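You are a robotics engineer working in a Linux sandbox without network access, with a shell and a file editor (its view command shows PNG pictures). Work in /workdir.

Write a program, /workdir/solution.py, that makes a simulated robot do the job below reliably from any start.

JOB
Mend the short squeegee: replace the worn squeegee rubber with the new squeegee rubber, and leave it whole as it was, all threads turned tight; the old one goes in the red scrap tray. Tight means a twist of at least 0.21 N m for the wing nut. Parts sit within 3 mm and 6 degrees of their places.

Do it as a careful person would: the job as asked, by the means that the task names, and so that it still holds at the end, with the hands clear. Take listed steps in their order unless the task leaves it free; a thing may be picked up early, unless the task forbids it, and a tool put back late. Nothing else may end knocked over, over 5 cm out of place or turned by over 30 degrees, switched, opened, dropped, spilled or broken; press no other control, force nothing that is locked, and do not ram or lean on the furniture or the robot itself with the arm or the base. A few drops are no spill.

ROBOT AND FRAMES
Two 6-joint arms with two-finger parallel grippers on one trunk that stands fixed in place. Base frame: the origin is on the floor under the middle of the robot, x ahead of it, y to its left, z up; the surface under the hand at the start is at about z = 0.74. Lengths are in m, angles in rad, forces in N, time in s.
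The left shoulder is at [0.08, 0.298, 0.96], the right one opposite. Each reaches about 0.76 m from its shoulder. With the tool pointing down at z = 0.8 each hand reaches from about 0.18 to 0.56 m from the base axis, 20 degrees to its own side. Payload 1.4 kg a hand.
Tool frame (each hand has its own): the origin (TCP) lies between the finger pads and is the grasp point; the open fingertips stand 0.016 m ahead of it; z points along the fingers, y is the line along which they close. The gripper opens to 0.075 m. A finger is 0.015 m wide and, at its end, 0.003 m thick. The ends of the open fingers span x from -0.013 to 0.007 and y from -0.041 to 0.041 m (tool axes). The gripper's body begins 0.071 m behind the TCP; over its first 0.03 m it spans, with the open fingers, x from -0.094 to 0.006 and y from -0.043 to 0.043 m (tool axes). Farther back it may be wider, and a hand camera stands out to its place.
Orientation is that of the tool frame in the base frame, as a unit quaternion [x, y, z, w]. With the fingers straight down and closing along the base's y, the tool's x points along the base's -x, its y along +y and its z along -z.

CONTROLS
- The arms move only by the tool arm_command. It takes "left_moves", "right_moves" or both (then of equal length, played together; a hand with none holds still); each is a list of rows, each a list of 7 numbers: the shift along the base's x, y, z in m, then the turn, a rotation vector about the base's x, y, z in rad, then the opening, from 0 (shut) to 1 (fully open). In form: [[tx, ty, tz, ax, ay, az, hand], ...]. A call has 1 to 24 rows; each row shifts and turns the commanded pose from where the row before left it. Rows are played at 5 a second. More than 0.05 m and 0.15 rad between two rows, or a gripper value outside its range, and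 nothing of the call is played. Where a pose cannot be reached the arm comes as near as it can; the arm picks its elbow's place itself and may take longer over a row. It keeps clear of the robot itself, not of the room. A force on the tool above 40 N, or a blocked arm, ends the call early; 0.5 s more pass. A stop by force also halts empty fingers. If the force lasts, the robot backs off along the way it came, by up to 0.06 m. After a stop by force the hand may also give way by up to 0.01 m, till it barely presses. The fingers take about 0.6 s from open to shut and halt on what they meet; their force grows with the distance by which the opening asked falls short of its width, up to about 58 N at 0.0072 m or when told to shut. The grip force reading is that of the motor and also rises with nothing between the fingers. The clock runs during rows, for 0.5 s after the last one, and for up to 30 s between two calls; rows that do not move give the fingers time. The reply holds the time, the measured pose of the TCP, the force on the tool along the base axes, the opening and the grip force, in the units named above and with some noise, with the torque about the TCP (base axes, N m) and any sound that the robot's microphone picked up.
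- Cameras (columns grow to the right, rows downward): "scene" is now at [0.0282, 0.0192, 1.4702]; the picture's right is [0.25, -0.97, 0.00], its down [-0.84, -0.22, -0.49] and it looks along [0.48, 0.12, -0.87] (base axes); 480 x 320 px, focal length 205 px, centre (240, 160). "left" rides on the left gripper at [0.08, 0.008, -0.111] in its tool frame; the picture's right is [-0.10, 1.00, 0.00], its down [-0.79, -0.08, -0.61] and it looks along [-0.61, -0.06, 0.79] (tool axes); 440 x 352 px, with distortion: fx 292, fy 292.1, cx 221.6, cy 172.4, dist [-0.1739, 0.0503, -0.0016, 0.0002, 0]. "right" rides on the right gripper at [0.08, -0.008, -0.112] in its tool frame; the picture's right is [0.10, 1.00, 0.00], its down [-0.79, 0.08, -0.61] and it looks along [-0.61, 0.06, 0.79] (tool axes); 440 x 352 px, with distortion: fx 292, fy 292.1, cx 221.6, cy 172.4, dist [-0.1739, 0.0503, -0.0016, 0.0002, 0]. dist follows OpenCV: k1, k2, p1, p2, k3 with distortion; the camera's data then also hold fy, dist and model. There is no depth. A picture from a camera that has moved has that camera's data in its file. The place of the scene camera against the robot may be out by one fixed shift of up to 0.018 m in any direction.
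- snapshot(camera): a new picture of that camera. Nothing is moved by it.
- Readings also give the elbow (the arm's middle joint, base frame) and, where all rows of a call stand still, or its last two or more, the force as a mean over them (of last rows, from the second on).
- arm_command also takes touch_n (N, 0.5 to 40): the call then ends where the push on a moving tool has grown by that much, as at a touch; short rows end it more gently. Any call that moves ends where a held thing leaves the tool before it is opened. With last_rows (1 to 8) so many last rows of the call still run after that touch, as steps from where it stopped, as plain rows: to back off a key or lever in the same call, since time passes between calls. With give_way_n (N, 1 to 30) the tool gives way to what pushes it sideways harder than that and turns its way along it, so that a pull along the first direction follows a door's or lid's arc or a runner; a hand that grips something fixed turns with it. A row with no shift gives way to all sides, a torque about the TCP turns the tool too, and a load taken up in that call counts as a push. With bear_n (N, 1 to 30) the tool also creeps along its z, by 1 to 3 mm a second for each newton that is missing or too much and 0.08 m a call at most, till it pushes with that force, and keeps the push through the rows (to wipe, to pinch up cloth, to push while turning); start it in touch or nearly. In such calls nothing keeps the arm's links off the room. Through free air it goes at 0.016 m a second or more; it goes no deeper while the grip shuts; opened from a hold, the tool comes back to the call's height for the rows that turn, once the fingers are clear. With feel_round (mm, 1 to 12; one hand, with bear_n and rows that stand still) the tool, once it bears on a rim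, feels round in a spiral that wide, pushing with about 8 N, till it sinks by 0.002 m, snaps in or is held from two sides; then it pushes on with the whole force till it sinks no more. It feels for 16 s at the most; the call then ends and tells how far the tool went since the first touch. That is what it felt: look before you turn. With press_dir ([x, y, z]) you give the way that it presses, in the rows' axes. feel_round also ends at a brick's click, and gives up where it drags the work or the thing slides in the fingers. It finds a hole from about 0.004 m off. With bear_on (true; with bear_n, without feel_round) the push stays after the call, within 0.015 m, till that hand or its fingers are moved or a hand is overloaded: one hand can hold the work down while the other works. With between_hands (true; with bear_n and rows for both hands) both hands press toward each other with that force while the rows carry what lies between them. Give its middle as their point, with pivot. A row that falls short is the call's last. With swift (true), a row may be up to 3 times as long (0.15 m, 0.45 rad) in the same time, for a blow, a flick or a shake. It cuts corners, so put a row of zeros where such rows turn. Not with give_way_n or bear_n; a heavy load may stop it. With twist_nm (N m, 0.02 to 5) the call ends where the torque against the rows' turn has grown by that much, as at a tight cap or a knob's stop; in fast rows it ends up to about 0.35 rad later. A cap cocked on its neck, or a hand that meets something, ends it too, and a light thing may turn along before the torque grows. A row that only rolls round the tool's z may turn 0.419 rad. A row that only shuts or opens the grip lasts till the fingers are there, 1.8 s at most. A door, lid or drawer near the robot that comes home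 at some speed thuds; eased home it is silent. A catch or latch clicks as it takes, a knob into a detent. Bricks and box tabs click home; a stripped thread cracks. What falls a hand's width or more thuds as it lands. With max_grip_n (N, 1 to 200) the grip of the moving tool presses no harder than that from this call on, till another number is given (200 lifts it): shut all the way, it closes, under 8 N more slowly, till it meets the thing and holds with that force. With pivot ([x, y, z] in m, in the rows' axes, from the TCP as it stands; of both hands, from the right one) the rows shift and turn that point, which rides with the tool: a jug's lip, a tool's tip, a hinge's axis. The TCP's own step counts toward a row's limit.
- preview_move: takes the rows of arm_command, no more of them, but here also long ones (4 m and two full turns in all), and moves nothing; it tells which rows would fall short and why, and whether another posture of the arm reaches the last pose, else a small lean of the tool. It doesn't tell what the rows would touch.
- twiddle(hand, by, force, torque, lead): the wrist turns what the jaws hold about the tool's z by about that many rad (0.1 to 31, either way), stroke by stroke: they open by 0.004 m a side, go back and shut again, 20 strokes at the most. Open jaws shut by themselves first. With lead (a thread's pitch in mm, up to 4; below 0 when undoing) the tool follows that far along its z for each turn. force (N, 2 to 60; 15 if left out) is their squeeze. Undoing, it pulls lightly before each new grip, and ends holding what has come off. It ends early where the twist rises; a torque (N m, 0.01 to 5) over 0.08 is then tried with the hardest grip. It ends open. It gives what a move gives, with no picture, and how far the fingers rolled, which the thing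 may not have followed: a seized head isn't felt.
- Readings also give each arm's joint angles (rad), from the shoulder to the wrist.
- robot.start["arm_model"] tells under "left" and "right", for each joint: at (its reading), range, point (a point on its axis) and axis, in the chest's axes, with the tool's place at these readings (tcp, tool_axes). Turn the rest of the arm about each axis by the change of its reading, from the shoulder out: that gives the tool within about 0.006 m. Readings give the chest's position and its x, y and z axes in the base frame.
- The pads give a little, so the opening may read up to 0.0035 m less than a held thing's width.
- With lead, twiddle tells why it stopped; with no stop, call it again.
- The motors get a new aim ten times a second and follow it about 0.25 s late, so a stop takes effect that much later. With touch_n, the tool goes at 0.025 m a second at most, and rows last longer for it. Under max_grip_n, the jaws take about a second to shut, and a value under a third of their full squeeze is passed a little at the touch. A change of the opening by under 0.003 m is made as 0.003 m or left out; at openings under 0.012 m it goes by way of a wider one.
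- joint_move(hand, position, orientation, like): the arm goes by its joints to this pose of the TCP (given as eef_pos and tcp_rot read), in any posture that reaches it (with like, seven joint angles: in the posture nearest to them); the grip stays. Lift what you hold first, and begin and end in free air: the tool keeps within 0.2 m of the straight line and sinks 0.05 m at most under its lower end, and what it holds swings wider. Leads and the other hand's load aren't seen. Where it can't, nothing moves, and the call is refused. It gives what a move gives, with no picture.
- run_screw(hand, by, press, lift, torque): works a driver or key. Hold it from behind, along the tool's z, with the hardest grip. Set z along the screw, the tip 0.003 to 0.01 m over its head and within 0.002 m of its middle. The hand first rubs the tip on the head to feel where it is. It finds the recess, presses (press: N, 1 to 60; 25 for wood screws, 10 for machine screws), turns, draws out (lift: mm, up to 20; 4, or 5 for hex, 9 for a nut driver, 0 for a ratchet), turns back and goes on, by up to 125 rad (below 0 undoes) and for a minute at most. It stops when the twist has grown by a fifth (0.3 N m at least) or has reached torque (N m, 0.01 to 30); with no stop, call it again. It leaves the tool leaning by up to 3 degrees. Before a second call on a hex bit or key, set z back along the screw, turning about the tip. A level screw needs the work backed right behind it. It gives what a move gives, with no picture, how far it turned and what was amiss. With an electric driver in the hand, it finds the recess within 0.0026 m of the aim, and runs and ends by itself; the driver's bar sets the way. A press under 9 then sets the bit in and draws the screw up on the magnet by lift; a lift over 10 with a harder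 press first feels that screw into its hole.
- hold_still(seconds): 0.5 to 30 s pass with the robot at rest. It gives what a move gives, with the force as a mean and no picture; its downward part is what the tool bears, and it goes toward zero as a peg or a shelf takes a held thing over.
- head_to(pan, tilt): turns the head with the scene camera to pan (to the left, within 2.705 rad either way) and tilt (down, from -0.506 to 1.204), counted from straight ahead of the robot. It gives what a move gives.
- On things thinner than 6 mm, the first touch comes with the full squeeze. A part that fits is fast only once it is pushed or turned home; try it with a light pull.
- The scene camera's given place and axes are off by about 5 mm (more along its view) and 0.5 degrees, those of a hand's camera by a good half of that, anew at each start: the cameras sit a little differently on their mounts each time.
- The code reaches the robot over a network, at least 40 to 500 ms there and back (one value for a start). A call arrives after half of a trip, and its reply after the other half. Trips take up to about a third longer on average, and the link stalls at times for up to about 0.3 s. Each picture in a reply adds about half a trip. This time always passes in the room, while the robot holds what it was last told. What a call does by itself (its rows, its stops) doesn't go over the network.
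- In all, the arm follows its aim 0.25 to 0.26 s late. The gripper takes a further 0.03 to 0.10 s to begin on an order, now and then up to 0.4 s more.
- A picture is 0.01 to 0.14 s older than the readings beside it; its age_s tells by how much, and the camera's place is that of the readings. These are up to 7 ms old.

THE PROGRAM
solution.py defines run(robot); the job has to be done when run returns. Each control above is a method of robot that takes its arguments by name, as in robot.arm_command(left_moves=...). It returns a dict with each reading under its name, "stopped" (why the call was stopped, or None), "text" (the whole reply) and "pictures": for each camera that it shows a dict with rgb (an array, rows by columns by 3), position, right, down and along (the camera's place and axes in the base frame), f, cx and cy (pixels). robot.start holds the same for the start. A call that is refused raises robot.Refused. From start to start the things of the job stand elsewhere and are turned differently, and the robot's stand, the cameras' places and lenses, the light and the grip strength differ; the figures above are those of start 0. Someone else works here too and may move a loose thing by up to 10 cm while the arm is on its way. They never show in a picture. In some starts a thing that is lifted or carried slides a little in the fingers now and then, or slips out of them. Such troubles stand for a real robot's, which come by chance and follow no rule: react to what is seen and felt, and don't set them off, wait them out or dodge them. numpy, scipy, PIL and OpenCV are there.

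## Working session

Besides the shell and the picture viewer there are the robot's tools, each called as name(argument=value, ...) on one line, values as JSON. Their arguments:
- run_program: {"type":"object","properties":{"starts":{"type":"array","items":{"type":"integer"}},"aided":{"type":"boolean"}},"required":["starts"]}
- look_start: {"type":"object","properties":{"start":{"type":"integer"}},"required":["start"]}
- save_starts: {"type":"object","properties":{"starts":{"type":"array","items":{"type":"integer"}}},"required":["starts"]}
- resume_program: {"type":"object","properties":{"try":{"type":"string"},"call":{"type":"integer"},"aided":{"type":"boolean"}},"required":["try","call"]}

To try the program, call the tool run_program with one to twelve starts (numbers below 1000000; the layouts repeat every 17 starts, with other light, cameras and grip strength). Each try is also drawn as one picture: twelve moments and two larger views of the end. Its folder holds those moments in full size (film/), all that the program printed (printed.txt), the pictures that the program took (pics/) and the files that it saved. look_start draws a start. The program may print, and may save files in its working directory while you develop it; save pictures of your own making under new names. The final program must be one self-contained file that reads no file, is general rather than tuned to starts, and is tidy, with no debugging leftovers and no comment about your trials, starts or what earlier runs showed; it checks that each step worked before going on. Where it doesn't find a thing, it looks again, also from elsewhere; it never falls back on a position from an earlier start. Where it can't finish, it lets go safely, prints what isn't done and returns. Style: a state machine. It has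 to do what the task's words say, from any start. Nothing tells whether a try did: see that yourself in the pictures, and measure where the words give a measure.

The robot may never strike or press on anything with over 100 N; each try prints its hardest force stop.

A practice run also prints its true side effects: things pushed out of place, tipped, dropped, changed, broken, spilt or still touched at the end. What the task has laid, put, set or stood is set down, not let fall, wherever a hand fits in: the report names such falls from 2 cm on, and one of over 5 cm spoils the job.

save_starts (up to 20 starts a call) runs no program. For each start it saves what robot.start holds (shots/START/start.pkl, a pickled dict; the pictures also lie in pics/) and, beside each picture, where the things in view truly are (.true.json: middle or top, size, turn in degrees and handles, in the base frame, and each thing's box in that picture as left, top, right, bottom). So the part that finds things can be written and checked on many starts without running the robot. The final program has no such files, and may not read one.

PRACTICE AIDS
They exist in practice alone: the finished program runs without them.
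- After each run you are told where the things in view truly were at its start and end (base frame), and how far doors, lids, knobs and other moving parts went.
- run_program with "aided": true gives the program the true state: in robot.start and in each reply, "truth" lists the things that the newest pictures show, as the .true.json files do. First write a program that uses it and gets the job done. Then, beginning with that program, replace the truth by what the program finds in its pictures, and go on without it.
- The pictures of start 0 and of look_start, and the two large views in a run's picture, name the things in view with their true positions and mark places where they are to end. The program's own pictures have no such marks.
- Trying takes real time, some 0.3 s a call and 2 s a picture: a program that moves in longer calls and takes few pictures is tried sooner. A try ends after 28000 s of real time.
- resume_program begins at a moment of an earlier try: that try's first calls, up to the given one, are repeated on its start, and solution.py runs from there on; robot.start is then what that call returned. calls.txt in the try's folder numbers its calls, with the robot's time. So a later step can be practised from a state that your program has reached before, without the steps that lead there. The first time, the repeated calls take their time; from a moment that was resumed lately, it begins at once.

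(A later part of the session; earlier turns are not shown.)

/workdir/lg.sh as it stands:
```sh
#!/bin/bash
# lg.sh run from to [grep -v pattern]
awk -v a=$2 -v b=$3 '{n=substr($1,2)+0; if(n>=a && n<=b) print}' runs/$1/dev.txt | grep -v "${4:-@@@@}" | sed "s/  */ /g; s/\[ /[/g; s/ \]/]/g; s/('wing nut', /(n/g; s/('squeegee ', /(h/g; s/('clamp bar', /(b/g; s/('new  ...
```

run_program(starts=[18,19,20,21,29,30,31,32,33,34,35,36], aided=true)

```text
start 18: the program ran to its end; ended at 1289 s after 853 calls; force stops 0; side effects: none; picture: runs/036_start18/film.png
truly, at the start (base frame, m): new squeegee rubber middle [0.369, 0.295, 0.761], turned -90.0 degrees; clamp bar middle [0.355, 0.06, 0.768], turned -90.0 degrees; wing nut middle [0.355, 0.105, 0.781], turned -90.0 degrees; wing nut middle [0.355, 0.015, 0.781], turned -90.0 degrees; worn squeegee rubber middle [0.343, 0.06, 0.759], turned -90.0 degrees; red scrap tray top [0.375, -0.18, 0.753], turned -90.0 degrees; squeegee work board middle [0.325, 0.06, 0.748], turned -90.0 degrees; squeegee holder middle [0.379, 0.06, 0.767], turned -90.0 degrees; red scrap tray middle [0.375, -0.18, 0.761], turned -90.0 degrees; squeegee leaflet middle [0.632, 0.076, 0.873], turned -97.0 degrees
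truly, at the end (base frame, m): new squeegee rubber middle [0.344, 0.061, 0.759], turned -90.0 degrees; clamp bar middle [0.356, 0.061, 0.768], turned -91.0 degrees; wing nut middle [0.356, 0.106, 0.781], turned -43.0 degrees; wing nut middle [0.356, 0.016, 0.781], turned 123.0 degrees; worn squeegee rubber middle [0.374, -0.182, 0.757], turned -90.0 degrees; red scrap tray top [0.376, -0.18, 0.753], turned -90.0 degrees; red scrap tray middle [0.376, -0.18, 0.761], turned -90.0 degrees; squeegee work board middle [0.325, 0.06, 0.748], turned -90.0 degrees; squeegee holder middle [0.38, 0.061, 0.767], turned -90.0 degrees; printed yellow t-shirt middle [0.391, 0.67, 0.775], its own corners (two of the hem, then the upper outer ends) [[0.471, 0.666, 0.742], [0.396, 0.647, 0.741], [0.374, 0.768, 0.741], [0.452, 0.597, 0.743]], the middle of its top edge [0.299, 0.723, 0.742], 17% lying open
done {}

start 19: the program ran to its end; ended at 1380 s after 857 calls; force stops 0; side effects: none; picture: runs/036_start19/film.png
truly, at the start (base frame, m): new squeegee rubber middle [0.419, 0.345, 0.761], turned -90.0 degrees; clamp bar middle [0.405, 0.11, 0.768], turned -90.0 degrees; wing nut middle [0.405, 0.155, 0.781], turned -90.0 degrees; wing nut middle [0.405, 0.065, 0.781], turned -90.0 degrees; worn squeegee rubber middle [0.393, 0.11, 0.759], turned -90.0 degrees; red scrap tray top [0.425, -0.13, 0.753], turned -90.0 degrees; squeegee work board middle [0.375, 0.11, 0.748], turned -90.0 degrees; squeegee holder middle [0.429, 0.11, 0.767], turned -90.0 degrees; red scrap tray middle [0.425, -0.13, 0.761], turned -90.0 degrees; squeegee leaflet middle [0.668, 0.117, 0.873], turned -92.0 degrees
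truly, at the end (base frame, m): new squeegee rubber middle [0.394, 0.11, 0.759], turned -91.0 degrees; clamp bar middle [0.406, 0.111, 0.768], turned -90.0 degrees; wing nut middle [0.406, 0.156, 0.781], turned 137.0 degrees; wing nut middle [0.406, 0.066, 0.781], turned 124.0 degrees; worn squeegee rubber middle [0.424, -0.134, 0.757], turned -89.0 degrees; red scrap tray top [0.426, -0.13, 0.753], turned -90.0 degrees; squeegee work board middle [0.375, 0.11, 0.748], turned -90.0 degrees; red scrap tray middle [0.426, -0.13, 0.761], turned -90.0 degrees; squeegee holder middle [0.43, 0.111, 0.767], turned -90.0 degrees; printed yellow t-shirt middle [0.441, 0.72, 0.775], its own corners (two of the hem, then the upper outer ends) [[0.521, 0.716, 0.742], [0.446, 0.697, 0.741], [0.424, 0.818, 0.741], [0.501, 0.647, 0.743]], the middle of its top edge [0.349, 0.773, 0.742], 17% lying open
done {}

start 20: the program ran to its end; ended at 1452 s after 859 calls; force stops 0; side effects: none; picture: runs/036_start20/film.png
truly, at the start (base frame, m): new squeegee rubber middle [0.469, 0.245, 0.761], turned -90.0 degrees; clamp bar middle [0.455, 0.01, 0.768], turned -90.0 degrees; wing nut middle [0.455, 0.055, 0.781], turned -90.0 degrees; wing nut middle [0.455, -0.035, 0.781], turned -90.0 degrees; worn squeegee rubber middle [0.443, 0.01, 0.759], turned -90.0 degrees; red scrap tray top [0.475, -0.23, 0.753], turned -90.0 degrees; red scrap tray middle [0.475, -0.23, 0.761], turned -90.0 degrees; squeegee work board middle [0.425, 0.01, 0.748], turned -90.0 degrees; squeegee holder middle [0.479, 0.01, 0.767], turned -90.0 degrees
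truly, at the end (base frame, m): new squeegee rubber middle [0.444, 0.012, 0.759], turned -90.0 degrees; clamp bar middle [0.456, 0.012, 0.768], turned -91.0 degrees; wing nut middle [0.456, 0.056, 0.781], turned -167.0 degrees; wing nut middle [0.455, -0.034, 0.781], turned -74.0 degrees; worn squeegee rubber middle [0.475, -0.232, 0.757], turned -89.0 degrees; red scrap tray top [0.475, -0.23, 0.753], turned -90.0 degrees; red scrap tray middle [0.475, -0.23, 0.761], turned -90.0 degrees; printed yellow t-shirt middle [0.491, 0.62, 0.775], its own corners (two of the hem, then the upper outer ends) [[0.571, 0.616, 0.742], [0.496, 0.598, 0.741], [0.474, 0.719, 0.741], [0.552, 0.547, 0.743]], the middle of its top edge [0.399, 0.673, 0.742], 17% lying open; squeegee work board middle [0.425, 0.01, 0.748], turned -90.0 degrees
done {}

start 21: the program ran to its end; ended at 1397 s after 996 calls; force stops 0; side effects: none; picture: runs/036_start21/film.png
truly, at the start (base frame, m): new squeegee rubber middle [0.369, 0.295, 0.761], turned -90.0 degrees; clamp bar middle [0.355, 0.06, 0.768], turned -90.0 degrees; wing nut middle [0.355, 0.105, 0.781], turned -90.0 degrees; wing nut middle [0.355, 0.015, 0.781], turned -90.0 degrees; worn squeegee rubber middle [0.343, 0.06, 0.759], turned -90.0 degrees; red scrap tray top [0.375, -0.18, 0.753], turned -90.0 degrees; squeegee work board middle [0.325, 0.06, 0.748], turned -90.0 degrees; squeegee holder middle [0.379, 0.06, 0.767], turned -90.0 degrees; red scrap tray middle [0.375, -0.18, 0.761], turned -90.0 degrees; squeegee leaflet middle [0.652, 0.143, 0.873], turned -83.0 degrees
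truly, at the end (base frame, m): new squeegee rubber middle [0.345, 0.061, 0.759], turned -90.0 degrees; clamp bar middle [0.356, 0.061, 0.768], turned -91.0 degrees; wing nut middle [0.356, 0.106, 0.781], turned -54.0 degrees; wing nut middle [0.355, 0.016, 0.781], turned 114.0 degrees; worn squeegee rubber middle [0.376, -0.183, 0.757], turned -89.0 degrees; red scrap tray top [0.376, -0.18, 0.753], turned -90.0 degrees; red scrap tray middle [0.376, -0.18, 0.761], turned -90.0 degrees; squeegee work board middle [0.326, 0.06, 0.748], turned -90.0 degrees; squeegee holder middle [0.38, 0.061, 0.767], turned -90.0 degrees; printed yellow t-shirt middle [0.391, 0.67, 0.775], its own corners (two of the hem, then the upper outer ends) [[0.472, 0.665, 0.742], [0.396, 0.647, 0.741], [0.375, 0.768, 0.741], [0.452, 0.597, 0.743]], the middle of its top edge [0.299, 0.723, 0.742], 17% lying open
done {}

start 29: the program ran to its end; ended at 1365 s after 831 calls; force stops 0; side effects: none; picture: runs/036_start29/film.png
truly, at the start (base frame, m): new squeegee rubber middle [0.469, 0.245, 0.761], turned -90.0 degrees; clamp bar middle [0.455, 0.01, 0.768], turned -90.0 degrees; wing nut middle [0.455, 0.055, 0.781], turned -90.0 degrees; wing nut middle [0.455, -0.035, 0.781], turned -90.0 degrees; worn squeegee rubber middle [0.443, 0.01, 0.759], turned -90.0 degrees; red scrap tray top [0.475, -0.23, 0.753], turned -90.0 degrees; squeegee work board middle [0.425, 0.01, 0.748], turned -90.0 degrees; red scrap tray middle [0.475, -0.23, 0.761], turned -90.0 degrees; squeegee holder middle [0.479, 0.01, 0.767], turned -90.0 degrees
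truly, at the end (base frame, m): new squeegee rubber middle [0.444, 0.011, 0.759], turned -90.0 degrees; clamp bar middle [0.456, 0.011, 0.768], turned -90.0 degrees; wing nut middle [0.456, 0.055, 0.781], turned 140.0 degrees; wing nut middle [0.455, -0.035, 0.781], turned 126.0 degrees; worn squeegee rubber middle [0.473, -0.235, 0.757], turned -89.0 degrees; red scrap tray top [0.475, -0.23, 0.753], turned -90.0 degrees; red scrap tray middle [0.475, -0.23, 0.761], turned -90.0 degrees; printed yellow t-shirt middle [0.491, 0.62, 0.775], its own corners (two of the hem, then the upper outer ends) [[0.572, 0.615, 0.742], [0.496, 0.597, 0.741], [0.475, 0.718, 0.741], [0.552, 0.547, 0.743]], the middle of its top edge [0.399, 0.673, 0.742], 17% lying open; squeegee work board middle [0.425, 0.01, 0.748], turned -90.0 degrees
done {}

start 30: the program ran to its end; ended at 1312 s after 828 calls; force stops 0; side effects: none; picture: runs/036_start30/film.png
truly, at the start (base frame, m): new squeegee rubber middle [0.469, 0.245, 0.761], turned -90.0 degrees; clamp bar middle [0.455, 0.01, 0.768], turned -90.0 degrees; wing nut middle [0.455, 0.055, 0.781], turned -90.0 degrees; wing nut middle [0.455, -0.035, 0.781], turned -90.0 degrees; worn squeegee rubber middle [0.443, 0.01, 0.759], turned -90.0 degrees; red scrap tray top [0.475, -0.23, 0.753], turned -90.0 degrees; red scrap tray middle [0.475, -0.23, 0.761], turned -90.0 degrees; squeegee work board middle [0.425, 0.01, 0.748], turned -90.0 degrees; squeegee holder middle [0.479, 0.01, 0.767], turned -90.0 degrees; squeegee leaflet middle [0.721, -0.02, 0.873], turned -92.0 degrees
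truly, at the end (base frame, m): new squeegee rubber middle [0.444, 0.011, 0.759], turned -90.0 degrees; clamp bar middle [0.455, 0.011, 0.768], turned -90.0 degrees; wing nut middle [0.456, 0.056, 0.781], turned -164.0 degrees; wing nut middle [0.455, -0.034, 0.781], turned -69.0 degrees; worn squeegee rubber middle [0.475, -0.231, 0.757], turned -89.0 degrees; red scrap tray top [0.475, -0.23, 0.753], turned -90.0 degrees; red scrap tray middle [0.475, -0.23, 0.761], turned -90.0 degrees; printed yellow t-shirt middle [0.491, 0.62, 0.775], its own corners (two of the hem, then the upper outer ends) [[0.571, 0.616, 0.742], [0.496, 0.598, 0.741], [0.474, 0.719, 0.741], [0.552, 0.547, 0.743]], the middle of its top edge [0.399, 0.673, 0.742], 17% lying open
done {}

start 31: the program ran to its end; ended at 1430 s after 860 calls; force stops 0; side effects: none; picture: runs/036_start31/film.png
truly, at the start (base frame, m): new squeegee rubber middle [0.469, 0.195, 0.761], turned -90.0 degrees; clamp bar middle [0.455, -0.04, 0.768], turned -90.0 degrees; wing nut middle [0.455, 0.005, 0.781], turned -90.0 degrees; wing nut middle [0.455, -0.085, 0.781], turned -90.0 degrees; worn squeegee rubber middle [0.444, -0.04, 0.759], turned -90.0 degrees; red scrap tray top [0.475, -0.28, 0.753], turned -90.0 degrees; squeegee work board middle [0.425, -0.04, 0.748], turned -90.0 degrees; red scrap tray middle [0.475, -0.28, 0.761], turned -90.0 degrees; squeegee holder middle [0.479, -0.04, 0.767], turned -90.0 degrees
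truly, at the end (base frame, m): new squeegee rubber middle [0.444, -0.038, 0.759], turned -90.0 degrees; clamp bar middle [0.456, -0.038, 0.768], turned -90.0 degrees; wing nut middle [0.455, 0.006, 0.781], turned -164.0 degrees; wing nut middle [0.455, -0.084, 0.781], turned 11.0 degrees; worn squeegee rubber middle [0.475, -0.285, 0.757], turned -89.0 degrees; red scrap tray top [0.475, -0.28, 0.753], turned -90.0 degrees; red scrap tray middle [0.475, -0.28, 0.761], turned -90.0 degrees; printed yellow t-shirt middle [0.491, 0.57, 0.775], its own corners (two of the hem, then the upper outer ends) [[0.571, 0.566, 0.742], [0.496, 0.548, 0.741], [0.474, 0.669, 0.741], [0.552, 0.497, 0.743]], the middle of its top edge [0.399, 0.623, 0.742], 17% lying open; squeegee work board middle [0.425, -0.04, 0.748], turned -90.0 degrees; squeegee holder middle [0.479, -0.039, 0.767], turned -90.0 degrees
done {}

start 32: the program ran to its end; ended at 1862 s after 1364 calls; force stops 0; side effects: none; picture: runs/036_start32/film.png
truly, at the start (base frame, m): new squeegee rubber middle [0.469, 0.145, 0.761], turned -90.0 degrees; clamp bar middle [0.455, -0.09, 0.768], turned -90.0 degrees; wing nut middle [0.455, -0.045, 0.781], turned -90.0 degrees; wing nut middle [0.455, -0.135, 0.781], turned -90.0 degrees; worn squeegee rubber middle [0.443, -0.09, 0.759], turned -90.0 degrees; red scrap tray top [0.475, -0.33, 0.753], turned -90.0 degrees; squeegee work board middle [0.425, -0.09, 0.748], turned -90.0 degrees; squeegee holder middle [0.479, -0.09, 0.767], turned -90.0 degrees; red scrap tray middle [0.475, -0.33, 0.761], turned -90.0 degrees; squeegee leaflet middle [0.731, -0.008, 0.873], turned -82.0 degrees
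truly, at the end (base frame, m): new squeegee rubber middle [0.444, -0.089, 0.759], turned -90.0 degrees; clamp bar middle [0.456, -0.088, 0.768], turned -90.0 degrees; wing nut middle [0.377, -0.012, 0.755], turned 0.0 degrees; wing nut middle [0.456, -0.134, 0.781], turned -164.0 degrees; worn squeegee rubber middle [0.474, -0.334, 0.757], turned -88.0 degrees; red scrap tray top [0.475, -0.33, 0.753], turned -90.0 degrees; red scrap tray middle [0.475, -0.33, 0.761], turned -90.0 degrees; printed yellow t-shirt middle [0.491, 0.52, 0.775], its own corners (two of the hem, then the upper outer ends) [[0.572, 0.515, 0.742], [0.496, 0.497, 0.741], [0.475, 0.618, 0.741], [0.552, 0.447, 0.743]], the middle of its top edge [0.399, 0.573, 0.742], 17% lying open; squeegee work board middle [0.425, -0.09, 0.748], turned -90.0 degrees; squeegee holder middle [0.48, -0.089, 0.767], turned -90.0 degrees
given_up {('remove_bar', -1): 1, ('fit_new', -1): 1, ('fit_nut', 1): 8}

start 33: the program ran to its end; ended at 1330 s after 870 calls; force stops 0; side effects: none; picture: runs/036_start33/film.png
truly, at the start (base frame, m): new squeegee rubber middle [0.469, 0.195, 0.761], turned -90.0 degrees; clamp bar middle [0.455, -0.04, 0.768], turned -90.0 degrees; wing nut middle [0.455, 0.005, 0.781], turned -90.0 degrees; wing nut middle [0.455, -0.085, 0.781], turned -90.0 degrees; worn squeegee rubber middle [0.443, -0.04, 0.759], turned -90.0 degrees; red scrap tray top [0.475, -0.28, 0.753], turned -90.0 degrees; squeegee work board middle [0.425, -0.04, 0.748], turned -90.0 degrees; squeegee holder middle [0.479, -0.04, 0.767], turned -90.0 degrees; red scrap tray middle [0.475, -0.28, 0.761], turned -90.0 degrees
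truly, at the end (base frame, m): new squeegee rubber middle [0.443, -0.039, 0.759], turned -90.0 degrees; clamp bar middle [0.456, -0.039, 0.768], turned -90.0 degrees; wing nut middle [0.455, 0.006, 0.781], turned -160.0 degrees; wing nut middle [0.455, -0.084, 0.781], turned -167.0 degrees; worn squeegee rubber middle [0.474, -0.285, 0.757], turned -90.0 degrees; red scrap tray top [0.475, -0.28, 0.753], turned -90.0 degrees; red scrap tray middle [0.475, -0.28, 0.761], turned -90.0 degrees; printed yellow t-shirt middle [0.491, 0.57, 0.775], its own corners (two of the hem, then the upper outer ends) [[0.572, 0.565, 0.742], [0.496, 0.547, 0.741], [0.475, 0.668, 0.741], [0.552, 0.497, 0.743]], the middle of its top edge [0.399, 0.623, 0.742], 17% lying open; squeegee work board middle [0.425, -0.04, 0.748], turned -90.0 degrees; squeegee holder middle [0.479, -0.039, 0.767], turned -90.0 degrees
done {}

start 34: the program ran to its end; ended at 1473 s after 841 calls; force stops 0; side effects: none; picture: runs/036_start34/film.png
truly, at the start (base frame, m): new squeegee rubber middle [0.419, 0.345, 0.761], turned -90.0 degrees; clamp bar middle [0.405, 0.11, 0.768], turned -90.0 degrees; wing nut middle [0.405, 0.155, 0.781], turned -90.0 degrees; wing nut middle [0.405, 0.065, 0.781], turned -90.0 degrees; worn squeegee rubber middle [0.393, 0.11, 0.759], turned -90.0 degrees; red scrap tray top [0.425, -0.13, 0.753], turned -90.0 degrees; squeegee work board middle [0.375, 0.11, 0.748], turned -90.0 degrees; red scrap tray middle [0.425, -0.13, 0.761], turned -90.0 degrees; squeegee holder middle [0.429, 0.11, 0.767], turned -90.0 degrees; squeegee leaflet middle [0.679, 0.192, 0.873], turned -103.0 degrees
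truly, at the end (base frame, m): new squeegee rubber middle [0.395, 0.11, 0.759], turned -90.0 degrees; clamp bar middle [0.406, 0.11, 0.768], turned -90.0 degrees; wing nut middle [0.406, 0.155, 0.781], turned -43.0 degrees; wing nut middle [0.405, 0.065, 0.781], turned 125.0 degrees; worn squeegee rubber middle [0.425, -0.135, 0.757], turned -89.0 degrees; red scrap tray top [0.425, -0.13, 0.753], turned -90.0 degrees; squeegee work board middle [0.375, 0.11, 0.748], turned -90.0 degrees; red scrap tray middle [0.425, -0.13, 0.761], turned -90.0 degrees; squeegee holder middle [0.43, 0.11, 0.767], turned -90.0 degrees; printed yellow t-shirt middle [0.441, 0.72, 0.775], its own corners (two of the hem, then the upper outer ends) [[0.522, 0.715, 0.742], [0.446, 0.697, 0.741], [0.425, 0.818, 0.741], [0.502, 0.647, 0.743]], the middle of its top edge [0.349, 0.773, 0.742], 17% lying open
done {}

start 35: the program ran to its end; ended at 1544 s after 831 calls; force stops 0; side effects: none; picture: runs/036_start35/film.png
truly, at the start (base frame, m): new squeegee rubber middle [0.369, 0.295, 0.761], turned -90.0 degrees; clamp bar middle [0.355, 0.06, 0.768], turned -90.0 degrees; wing nut middle [0.355, 0.105, 0.781], turned -90.0 degrees; wing nut middle [0.355, 0.015, 0.781], turned -90.0 degrees; worn squeegee rubber middle [0.343, 0.06, 0.759], turned -90.0 degrees; red scrap tray top [0.375, -0.18, 0.753], turned -90.0 degrees; squeegee work board middle [0.325, 0.06, 0.748], turned -90.0 degrees; squeegee holder middle [0.379, 0.06, 0.767], turned -90.0 degrees; red scrap tray middle [0.375, -0.18, 0.761], turned -90.0 degrees; squeegee leaflet middle [0.632, 0.076, 0.873], turned -97.0 degrees
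truly, at the end (base frame, m): new squeegee rubber middle [0.345, 0.06, 0.759], turned -90.0 degrees; clamp bar middle [0.357, 0.061, 0.768], turned -90.0 degrees; wing nut middle [0.356, 0.105, 0.781], turned -44.0 degrees; wing nut middle [0.356, 0.015, 0.781], turned 127.0 degrees; worn squeegee rubber middle [0.375, -0.182, 0.757], turned -89.0 degrees; red scrap tray top [0.376, -0.18, 0.753], turned -90.0 degrees; red scrap tray middle [0.376, -0.18, 0.761], turned -90.0 degrees; squeegee work board middle [0.326, 0.06, 0.748], turned -90.0 degrees; squeegee holder middle [0.38, 0.06, 0.767], turned -90.0 degrees; printed yellow t-shirt middle [0.391, 0.67, 0.775], its own corners (two of the hem, then the upper outer ends) [[0.471, 0.666, 0.742], [0.396, 0.647, 0.741], [0.374, 0.768, 0.741], [0.452, 0.597, 0.743]], the middle of its top edge [0.299, 0.723, 0.742], 17% lying open
done {}

start 36: the program ran to its end; ended at 1582 s after 806 calls; force stops 0; side effects: none; picture: runs/036_start36/film.png
truly, at the start (base frame, m): new squeegee rubber middle [0.419, 0.345, 0.761], turned -90.0 degrees; clamp bar middle [0.405, 0.11, 0.768], turned -90.0 degrees; wing nut middle [0.405, 0.155, 0.781], turned -90.0 degrees; wing nut middle [0.405, 0.065, 0.781], turned -90.0 degrees; worn squeegee rubber middle [0.393, 0.11, 0.759], turned -90.0 degrees; red scrap tray top [0.425, -0.13, 0.753], turned -90.0 degrees; squeegee work board middle [0.375, 0.11, 0.748], turned -90.0 degrees; red scrap tray middle [0.425, -0.13, 0.761], turned -90.0 degrees; squeegee holder middle [0.429, 0.11, 0.767], turned -90.0 degrees; squeegee leaflet middle [0.668, 0.117, 0.873], turned -92.0 degrees
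truly, at the end (base frame, m): new squeegee rubber middle [0.394, 0.111, 0.759], turned -90.0 degrees; clamp bar middle [0.405, 0.11, 0.768], turned -91.0 degrees; wing nut middle [0.406, 0.156, 0.781], turned -34.0 degrees; wing nut middle [0.405, 0.066, 0.781], turned -47.0 degrees; worn squeegee rubber middle [0.424, -0.135, 0.757], turned -89.0 degrees; red scrap tray top [0.426, -0.13, 0.753], turned -90.0 degrees; squeegee work board middle [0.376, 0.11, 0.748], turned -90.0 degrees; red scrap tray middle [0.426, -0.13, 0.761], turned -90.0 degrees; squeegee holder middle [0.43, 0.11, 0.767], turned -90.0 degrees; printed yellow t-shirt middle [0.441, 0.72, 0.775], its own corners (two of the hem, then the upper outer ends) [[0.521, 0.716, 0.742], [0.446, 0.697, 0.741], [0.424, 0.818, 0.741], [0.501, 0.647, 0.743]], the middle of its top edge [0.349, 0.773, 0.742], 17% lying open
done {}
```

```bash
cd /workdir; for s in 18 19 20 21 29 30 31 32 33 34 35 36; do echo "--- $s"; grep "STOP\|SOUND\|^\[[0-9]*\] [a-z ]*: the \|from where it was\|draw clear" runs/036_start$s/dev.txt | grep -v "done:" | cut -c1-130 | head -16; done; for f in runs/036_*/dev.txt; do echo -n "${f:9:7}: "; grep "short of seat\|=== STATE fit_" $f | sed 's/.*=== STATE \(fit_[a-z]*\).*/| \1/; s/.*short of seat \([-0-9.e]*\) felt \([-0-9.]*\).*/\1/' | awk '{if($1=="|") printf " | %s", $2; else printf " %.1f",$1}'; echo; done
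```

```text
--- 18
--- 19
--- 20
[685] the wing nut is 66 mm from where it was
--- 21
[817] the wing nut is 51 mm from where it was
--- 29
--- 30
[652] the wing nut is 55 mm from where it was
--- 31
--- 32
[334] STOP stopped in row 8 (right hand): the held thing left the tool; the commanded pose is now the measured one clock: 588.4 le
[336] take the clamp bar off: the clamp bar slipped out of the fingers
[416] STOP stopped in row 4 (left hand): the held thing left the tool; the commanded pose is now the measured one clock: 692.2 lef
[418] fit the new rubber: the new rubber slipped out of the fingers
[606] the wing nut is 83 mm from where it was
[867] put the wing nuts back: the wing nut could not be taken
[935] put the wing nuts back: the wing nut could not be taken
[1003] put the wing nuts back: the wing nut could not be taken
[1071] put the wing nuts back: the wing nut could not be taken
[1143] put the wing nuts back: the wing nut could not be taken
[1219] put the wing nuts back: the wing nut could not be taken
[1287] put the wing nuts back: the wing nut could not be taken
[1363] put the wing nuts back: the wing nut could not be taken
--- 33
[499] the wing nut is 58 mm from where it was
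[691] the wing nut is 59 mm from where it was
--- 34
[665] the wing nut is 55 mm from where it was
--- 35
--- 36
start18:  | fit_new 9.1 0.6 | fit_bar 0.4 | fit_nut 0.0 | fit_nut 0.0
start19:  | fit_new 9.0 9.1 9.0 9.3 8.8 0.6 | fit_bar 0.4 | fit_nut 0.1 | fit_nut 0.1
start20:  | fit_new 9.1 0.6 | fit_bar 0.1 | fit_nut -0.0 | fit_nut -0.0
start21:  | fit_new 8.9 8.7 8.9 8.8 8.9 9.5 8.8 8.6 8.9 8.6 9.0 9.3 8.8 9.1 8.7 8.8 8.6 9.0 9.0 9.2 9.5 8.5 9.0 9.4 | fit_bar -0.1 | fit_nut 0.1 | fit_nut 0.1
start29:  | fit_new 0.0 | fit_bar 0.4 | fit_nut 0.1 | fit_nut 0.0
start30:  | fit_new 0.3 | fit_bar 0.1 | fit_nut 0.2 | fit_nut 0.1
start31:  | fit_new 0.1 | fit_bar -0.3 | fit_nut -0.1 | fit_nut -0.2
start32:  | fit_new | fit_new 8.8 8.8 8.3 9.0 9.2 8.7 8.8 8.9 8.5 9.2 8.8 8.9 0.4 | fit_bar -0.0 | fit_nut -0.0 | fit_nut | fit_nut | fit_nut | fit_nut | fit_nut | fit_nut | fit_nut | fit_nut
start33:  | fit_new 8.3 9.1 0.5 | fit_bar 0.5 | fit_nut -0.1 | fit_nut 0.0
start34:  | fit_new 0.4 | fit_bar 0.4 | fit_nut 0.1 | fit_nut 0.0
start35:  | fit_new 0.5 | fit_bar 0.4 | fit_nut 0.2 | fit_nut 0.2
start36:  | fit_new 0.8 | fit_bar -0.0 | fit_nut 0.0 | fit_nut 0.1
```

```bash
cd /workdir && W=220 ./lg.sh 036_start32 320 420 "follow\|take " | head -34; echo ...; W=200 ./lg.sh 036_start32 795 870 "stroke" | head -40
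```

```text
[322] look r [-0.81 -21.85 45.46] miss [0.81 3.85 -1.46 1.18 0.24 0.13] F [0. -0.9 2.2] w 0.0378 [(b[455,-90,768],-90,0),(h[479,-90,767],-90,0)]
[324] look r [-0.12 -18.48 27.45] miss [-0.15 0.21 1.28 0.53 0.28 0.28] F [-2.25 -1.23 1.83] w 0.0378 [(b[455,-90,768],-90,0),(h[479,-90,767],-90,0)]
[326] look r [-1.69 -18.02 17.94] miss [1.6 -0.43 0.28 0.19 0.04 -0.21] F [-0.94 -0.32 1.15] w 0.0378 [(b[455,-90,768],-90,0),(h[479,-90,767],-90,0)]
[328] look r [-0.48 -17.33 17.94] miss [0.39 -1.12 0.28 0.07 0.31 -0.24] F [1.49 0.9 2.68] w 0.0211 [(b[455,-90,768],-90,0),(h[479,-90,767],-90,0)]
[334] STOP stopped in row 8 (right hand): the held thing left the tool; the commanded pose is now the measured one clock: 588.4 left_eef_pos: [0.2291,0.3538,0.9573] left_tcp_rot: [-0.006,1.0,-0.007,-0.02] left_ft_force: 
[338] === STATE remove_bar -1 clock 592.1 pics 43 real 769
[341] look r [-115.88 -1.44 96.66] miss [-1.3 1.11 3.34 0.1 -0.19 -1.15] F [0.8 -0.6 -2.7] w 0.0751 [(b[346,-101,757],-87,23),(h[479,-90,767],-90,0)]
[344] look r [-109.12 -32.65 35.57] miss [-0.29 2.67 -0.78 0.65 0.26 0.71] F [-1.3 0.6 1.7] w 0.0381 [(b[346,-101,757],-87,23),(h[479,-90,767],-90,0)]
[346] look r [-109.31 -29.73 17.8] miss [0.89 0.83 -0.53 0.48 0.1 0.21] F [-1.04 -0.53 1.96] w 0.0381 [(b[346,-101,757],-87,23),(h[479,-90,767],-90,0)]
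[348] look r [-108.43 -28.75 7.02] miss [0.05 -0.08 -0.71 0.43 -0.01 0.14] F [-0.26 0.17 2.39] w 0.0381 [(b[346,-101,757],-87,23),(h[479,-90,767],-90,0)]
[350] look r [-108.78 -29.03 6.74] miss [0.4 0.2 -0.42 0.46 -0.02 0.11] F [1.6 1.07 2.9] w 0.0219 [(b[346,-101,757],-87,23),(h[479,-90,767],-90,0)]
[359] look r [-129.69 -18.76 30.38] miss [-0.48 0.6 -1.86 0.17 -0.31 -0.5] F [0.1 -0.9 2.2] w 0.0219 [(b[326,-91,781],-89,23),(h[479,-90,767],-90,0)]
[366] look r [-131.33 -19.53 14.54] miss [0.68 -0.1 3.48 0.19 0.4 0.32] F [0.5 -0.8 -2.6] w 0.0329 [(b[327,-90,753],-90,0),(h[479,-90,767],-90,0)]
[366] === STATE scrap_old -1 clock 625.7 pics 50 real 804
[370] look r [-11.07 -21.95 36.85] miss [-0.43 3.95 -0.85 0.85 0.06 0.75] F [-0.3 -0.6 2.4] w 0.061 [(old[443,-90,759],-90,5),(h[479,-90,767],-90,0),(t[475,-330,761],-90,0)]
[372] look r [-12.78 -20.73 22.78] miss [0.49 2.33 -2.3 0.38 0.29 0.45] F [-0.69 -0.32 2.21] w 0.061 [(old[443,-90,759],-90,5),(h[479,-90,767],-90,0),(t[475,-330,761],-90,0)]
[374] look r [-12.05 -18.74 8.53] miss [-0.21 0.21 0.15 0.24 -0.06 0.08] F [-1.2 -0.71 1.66] w 0.061 [(old[443,-90,759],-90,5),(h[479,-90,767],-90,0),(t[475,-330,761],-90,0)]
[376] look r [-12.08 -18.73 8.35] miss [-0.17 0.2 0.33 0.24 -0.08 0.02] F [1.42 0.36 3.52] w 0.0443 [(old[443,-90,759],-90,6),(h[479,-90,767],-90,0),(t[475,-330,761],-90,0)]
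[385] look r [-53.23 -221.14 49.22] miss [2.04 0.92 0.27 0.46 -0.56 0.48] F [5.1 0.1 -2.5] w 0.0443 [(old[402,-292,799],-90,6),(t[475,-330,761],-90,0),(h[479,-90,767],-90,0)]
[387] look r [20.32 -263.21 52.17] miss [-1.5 3.09 -2.08 0.55 0.78 0.58] F [-5.1 1.8 -1.7] w 0.0443 [(old[475,-334,803],-90,5),(t[475,-330,761],-90,0),(h[479,-90,767],-90,0)]
[387] tray [19.1 -246. 0.] 1.145915590261773
[390] look r [20.08 -265.76 34.85] miss [-0.78 1.64 -2.76 0.25 -0. 0.42] F [-0.3 -0.2 1.1] w 0.0443 [(old[475,-337,786],-89,4),(t[475,-330,761],-90,0),(h[479,-90,767],-90,0)]
[398] look r [18.44 -264.81 16.62] miss [0.36 0.56 3.13 -0.03 0.36 -0.13] F [0.2 -0.7 -2.3] w 0.0554 [(old[474,-334,757],-88,0),(t[475,-330,761],-90,0),(h[479,-90,767],-90,0)]
[398] old False [-0.44 2.19 0.84 -1.08 -0.05 0.54]
[398] === STATE fit_new -1 clock 666.3 pics 58 real 853
[402] look l [-31.5 22.78 75.63] miss [-2.17 7.08 -5.63 1.53 0.9 0.48] F [0.3 1.7 2.4] w 0.0751 [(new[470,145,761],-90,0),(h[479,-90,767],-90,0)]
[404] look l [-29.58 27.63 71.29] miss [-4.09 2.23 -1.29 -0.23 0.5 -1.52] F [-6.5 6.9 -0.6] w 0.0751 [(new[470,145,761],-90,0),(h[479,-90,767],-90,0)]
[404] studs (-1,1): [-0.08 -0.18] 0.05 fit 0.41
[407] look l [14.05 263.6 42.77] miss [0.41 2.35 -4.46 -0.05 -0.16 -0.53] F [-0.3 0.4 3.] w 0.061 [(new[470,145,761],-90,0),(h[479,-90,767],-90,0)]
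[409] look l [13.99 265.94 23.93] miss [0.7 0.5 -0.91 -0.1 -0.07 -0.1] F [-0.24 -0.61 2.27] w 0.061 [(new[470,145,761],-90,0),(h[479,-90,767],-90,0)]
[411] look l [14.39 265.91 11.5] miss [0.29 0.47 -0.54 -0.11 -0.13 -0.08] F [-1.63 -0.19 1.92] w 0.061 [(new[470,145,761],-90,0),(h[479,-90,767],-90,0)]
[413] look l [14.35 265.92 11.3] miss [0.33 0.46 -0.34 -0.09 -0.19 -0.06] F [-3.38 0.4 3.17] w 0.044 [(new[469,145,762],-90,0),(h[479,-90,767],-90,0)]
[416] STOP stopped in row 4 (left hand): the held thing left the tool; the commanded pose is now the measured one clock: 692.2 left_eef_pos: [0.4718,0.1813,0.7936] left_tcp_rot: [0.703,0.696,-0.117,0.089] left_ft_force: 
[418] fit the new rubber: the new rubber slipped out of the fingers
...
[795] look r [25.43 -1.34 99.01] miss [-5.43 1.34 0.99 -0.07 0.97 -1.3] F [-8.1 -3.7 -0.8] w 0.0748 [(n[377,-12,755],0,114),(n[456,-134,781],-164,0)]
[798] look l [-84.67 199.94 101.4] miss [4.67 0.06 -1.4 0.55 -0.5 0.48] F [-5.2 3.5 0.2] w 0.0751 [(n[377,-12,755],0,114),(n[456,-134,781],-164,0)]
[801] look r [-78.6 -103.62 99.81] miss [-1.4 3.62 0.19 0.26 -0.06 -1.12] F [-5. -1.4 -0.3] w 0.0748 [(n[377,-12,755],0,114),(n[456,-134,781],-164,0)]
[804] look l [-173. 202.09 98.9] miss [3. -2.09 1.1 0.27 -0.79 0.55] F [-3.7 1.7 0.] w 0.0751 [(n[377,-12,755],0,114),(n[456,-134,781],-164,0)]
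[806] look l [23.19 196.15 103.56] miss [-3.19 3.85 -3.56 0.7 0.53 0.5] F [-8.4 3.8 -1.8] w 0.0751 [(n[377,-12,755],0,114),(n[456,-134,781],-164,0)]
[809] look r [-172.39 -98.59 98.82] miss [2.39 -1.41 1.18 0.15 -0.16 -1.62] F [0.2 -1.2 1.2] w 0.0748 [(n[377,-12,755],0,114),(n[456,-134,781],-164,0)]
[812] look r [35.34 -197.94 40.35] miss [-1.05 -3.26 -0.35 -0.3 -0.01 -1.46] F [-0.4 0.4 1.7] w 0.0302 [(n[377,-12,755],0,114),(n[456,-134,781],-164,0)]
[815] look r [36.64 -204.43 93.6] miss [-2.36 3.23 6.4 -0. 0.03 0.67] F [0.9 -0.5 -1.9] w 0.0748 [(n[377,-12,755],0,114),(n[456,-134,781],-164,0)]
[817] look r [19.8 -202.87 95.18] miss [0.2 2.87 4.82 -0. -0.88 0.08] F [7.5 -0.1 -0.4] w 0.0748 [(n[377,-12,755],0,114),(n[456,-134,781],-164,0)]
[819] look r UNSURE [24.09 -298.42 100.34] miss [-4.09 -1.58 -0.34 0.31 0.57 -0.74] F [-6.7 1.9 -1.3] w 0.0748 [(n[377,-12,755],0,114),(n[456,-134,781],-164,0)]
[822] look r [32.04 -199.66 40.57] miss [-1.59 1.82 -0.57 0.08 -0.09 -0.09] F [-1.8 -0.5 2.5] w 0.03 [(n[377,-12,755],0,114),(n[456,-134,781],-164,0)]
[825] look r [32.26 -195.14 94.11] miss [-1.81 -2.7 5.89 -0.67 0.17 -2.07] F [0.5 0.6 -2.4] w 0.0751 [(n[377,-12,755],0,114),(n[456,-134,781],-164,0)]
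[827] look r [19.12 -197. 94.36] miss [0.88 -3. 5.64 -0.4 -0.82 -1.84] F [7.5 0.6 0.8] w 0.0751 [(n[377,-12,755],0,114),(n[456,-134,781],-164,0)]
[829] look r [23.22 -95.98 96.39] miss [-3.22 -4.02 3.61 -0.42 0.92 -1.53] F [-7.2 -2.7 -0.7] w 0.0751 [(n[377,-12,755],0,114),(n[456,-134,781],-164,0)]
[831] look r UNSURE [22.36 -298.6 97.91] miss [-2.36 -1.4 2.09 0.39 0.78 -1.14] F [-6.4 1.1 -0.8] w 0.0751 [(n[377,-12,755],0,114),(n[456,-134,781],-164,0)]
[834] look r [32.32 -199.18 41.48] miss [-1.84 1.45 -1.48 0.11 -0.15 -0.39] F [0. 1. 1.3] w 0.0305 [(n[377,-12,755],0,114),(n[456,-134,781],-164,0)]
[837] look r [34.69 -194.39 93.75] miss [-4.2 -3.34 6.25 -0.63 0.22 -2.47] F [-0.2 0.6 -2.2] w 0.0751 [(n[377,-12,755],0,114),(n[456,-134,781],-164,0)]
[839] look r [20.14 -196.71 95.26] miss [-0.14 -3.29 4.74 -0.51 -0.56 -1.9] F [6.8 0. 0.2] w 0.0751 [(n[377,-12,755],0,114),(n[456,-134,781],-164,0)]
[841] look r [23.4 -98.18 99.37] miss [-3.4 -1.82 0.63 -0.45 0.68 -1.28] F [-7.6 -2. -1.1] w 0.0751 [(n[377,-12,755],0,114),(n[456,-134,781],-164,0)]
[843] look r UNSURE [24.86 -298.44 101.18] miss [-4.86 -1.56 -1.18 0.33 0.88 -1.22] F [-7.6 0.8 -0.4] w 0.0751 [(n[377,-12,755],0,114),(n[456,-134,781],-164,0)]
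[846] look r [31.69 -196.8 41.62] miss [-0.94 -0.81 -1.62 0.14 -0.01 -0.51] F [0.4 0. 3.3] w 0.03 [(n[377,-12,755],0,114),(n[456,-134,781],-164,0)]
[849] look r [32.82 -195.45 94.99] miss [-2.08 -2.15 5.01 -0.71 0.17 -2.29] F [3.4 1. -2.6] w 0.0751 [(n[377,-12,755],0,114),(n[456,-134,781],-164,0)]
[851] look r [18.23 -196.35 95.78] miss [1.77 -3.65 4.22 -0.35 -0.8 -1.76] F [6.7 -0.1 0.1] w 0.0751 [(n[377,-12,755],0,114),(n[456,-134,781],-164,0)]
[853] look r [25.19 -97.45 98.07] miss [-5.19 -2.55 1.93 -0.32 0.82 -1.53] F [-7.4 -1.6 -0.7] w 0.0751 [(n[377,-12,755],0,114),(n[456,-134,781],-164,0)]
[855] look r UNSURE [23.16 -298.78 102.51] miss [-3.16 -1.22 -2.51 0.39 0.56 -1.31] F [-5.8 1.3 -1.] w 0.0751 [(n[377,-12,755],0,114),(n[456,-134,781],-164,0)]
[858] look r [32.09 -199.13 41.79] miss [-1.51 1.14 -1.79 -0.05 0.01 -0.27] F [-0.1 0.5 1.7] w 0.03 [(n[377,-12,755],0,114),(n[456,-134,781],-164,0)]
[861] look r [33.31 -195.19 94.5] miss [-2.72 -2.79 5.5 -0.64 0.13 -2.37] F [1.2 0.7 -2.] w 0.0748 [(n[377,-12,755],0,114),(n[456,-134,781],-164,0)]
[863] look r [19.05 -197.77 95.29] miss [0.95 -2.23 4.71 -0.33 -0.83 -1.82] F [7. 1.3 0.2] w 0.0748 [(n[377,-12,755],0,114),(n[456,-134,781],-164,0)]
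[865] look r [23.7 -97.8 99.07] miss [-3.7 -2.2 0.93 -0.26 0.65 -1.7] F [-6.3 -1.4 -1.4] w 0.0748 [(n[377,-12,755],0,114),(n[456,-134,781],-164,0)]
[867] look r UNSURE [27.79 -298.25 97.26] miss [-7.79 -1.75 2.74 0.45 0.8 -1.41] F [-6.9 1.2 -1.6] w 0.0748 [(n[377,-12,755],0,114),(n[456,-134,781],-164,0)]
[867] put the wing nuts back: the wing nut could not be taken
[867] === STATE fit_nut 1 clock 1286.9 pics 162 real 1580
[869] look r [3.64 46.95 67.14] miss [-3.64 -1.95 2.86 -0.34 0.66 -1.46] F [-7.4 -4.3 -0.3] w 0.0748 [(n[377,-12,755],0,114),(n[456,-134,781],-164,0)]
```

```bash
cd /workdir && for s in 18 19 20 21 29 30 31 32 33 34 35 36; do echo -n "$s: "; awk '/STATE fit_new/{f=1} /STATE fit_bar/{f=0} f' runs/036_start$s/dev.txt | grep "over studs" | tail -1 | cut -c1-100; done; W=190 ./lg.sh 036_start21 405 600 "follow" | grep -A100 "over studs" | grep look | awk 'NR%2==0' | head -16
```

```text
18: [408] over studs [ 0.71 -0.64 38.16 -0.08 -0.05 -0.11] [-0.57 -0.16  1.56]
19: [403] over studs [ 1.1   0.11 38.4   0.17 -0.17 -0.39] [-0.29 -0.23  1.22]
20: [427] over studs [ 0.98 -0.91 39.04 -0.01 -0.09 -0.37] [-0.21  0.19  1.41]
21: [437] over studs [ 1.27  0.54 37.23  0.26 -0.64 -0.13] [0.11 0.39 1.15]
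29: [415] over studs [-0.31  1.01 35.59  0.33 -0.05 -0.12] [-2.96  1.55  1.1 ]
30: [409] over studs [-0.11  1.51 37.38  0.38 -0.07 -0.25] [-1.81  1.02  0.31]
31: [422] over studs [ 0.36  1.05 36.95  0.42 -0.21  0.25] [-1.35  0.35 -0.46]
32: [456] over studs [ 3.27 -2.23 40.78 -0.61 -0.26  0.05] [-2.75  2.   -1.91]
33: [413] over studs [ 0.49  0.66 37.96 -0.08  0.19 -0.12] [-0.79  0.34  1.38]
34: [400] over studs [ 0.73  0.61 37.04  0.17 -0.22  0.08] [-1.97  0.95  1.13]
35: [420] over studs [-0.49  0.85 37.72 -0.02  0.1  -0.06] [-0.66 -0.04  1.59]
36: [401] over studs [-0.26  1.37 36.18  0.47 -0.08 -0.02] [-2.52  0.9   0.73]
[435] look l [-10.1 19.2 43.39] miss [-2.06 -0.05 -0.3 -0.4 0.27 0.14] F [-0.46 -0.06 1.66] w 0.0442 [(new[345,60,794],-90,1),(h[379,60,767],-90,0)]
[447] look l [-12.99 18.62 17.42] miss [0.83 0.53 -4.85 0.06 -0.19 -0.01] F [-2.07 1.64 14.44] w 0.0442 [(new[342,60,768],-90,0),(h[379,60,767],-90,0)]
[459] look l [-12.62 20.57 17.64] miss [0.37 -2.23 -4.44 -0.4 -0.24 -0.28] F [-1.22 0.4 14.02] w 0.0442 [(new[343,61,768],-89,0),(h[379,61,767],-90,0)]
[471] look l [-12.46 20.53 17.13] miss [-0.56 -1.49 -3.59 -0.16 0.22 0.12] F [-1.47 0.47 12.69] w 0.0442 [(new[343,62,768],-90,1),(h[379,61,767],-90,0)]
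[483] look l [-12.42 20.6 17.38] miss [-0.01 -0.23 -3.86 -0.16 -0.05 0.] F [-4.09 3.28 14.49] w 0.0442 [(new[343,62,768],-90,0),(h[379,61,767],-90,0)]
[495] look l [-12.39 20.54 17.31] miss [0.07 -1.49 -4.36 -0.59 0.01 -0.24] F [-3.9 3.79 15.76] w 0.0442 [(new[343,61,768],-89,0),(h[379,61,767],-90,0)]
[507] look l [-12.85 20.69 17.16] miss [1.09 -2.12 -3.95 -0.27 -0.15 -0.17] F [0.26 -0.37 15.58] w 0.0442 [(new[343,62,768],-90,0),(h[379,61,767],-90,0)]
[519] look l [-12.79 20.66 17.25] miss [-0.14 -1.95 -3.58 -0.05 -0.13 -0.35] F [-3.4 2.26 13.3] w 0.0442 [(new[343,62,768],-90,0),(h[379,61,767],-90,0)]
[531] look l [-12.35 20.68 17.57] miss [-0.67 -0.64 -4.11 -0.27 0.56 0.22] F [0.5 -2.44 15.63] w 0.0442 [(new[343,62,768],-90,1),(h[379,61,767],-90,0)]
[543] look l [-12.57 20.38 17.23] miss [0.46 -1.21 -3.88 -0.46 -0.21 -0.18] F [1.27 -1.16 13.56] w 0.0442 [(new[343,61,768],-90,0),(h[379,61,767],-90,0)]
[555] look l [-12.44 18.99 16.25] miss [0.9 -0.22 -4.23 -0.02 -0.26 0.03] F [-0.85 2.43 12.83] w 0.0442 [(new[343,60,768],-90,1),(h[379,60,767],-90,0)]
[567] look l [-12.39 20.48 17.46] miss [-0.56 -2.13 -4.01 -0.59 0.41 0.06] F [1.08 -1.45 14.28] w 0.0442 [(new[343,61,768],-90,1),(h[379,60,767],-90,0)]
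[579] look l [-12.53 20.53 17.08] miss [-0.64 -0.61 -3.72 -0.13 0.1 0.16] F [-2.84 0.63 13.72] w 0.0442 [(new[343,61,768],-90,1),(h[379,60,767],-90,0)]
[588] look l [-12.96 21.7 24.65] miss [0.55 -0.78 4.89 0.13 0.12 0.1] F [3.1 -1.4 -2.4] w 0.0552 [(new[344,61,759],-90,0),(h[379,61,767],-90,0)]
[593] look l [1.54 4.28 65.42] miss [-1.54 -4.28 4.58 -0.97 0.33 -0.87] F [3.4 -1.6 -0.8] w 0.075 [(new[344,61,759],-90,0),(b[226,60,753],-91,0),(h[379,61,767],-90,0)]
[598] look l [-130.35 18.87 14.06] miss [0.41 -0.51 1.04 -0.55 -0.22 -0.] F [-1.05 0.62 2.35] w 0.038 [(new[344,61,759],-90,0),(b[226,60,753],-91,0),(h[379,61,767],-90,0)]
```

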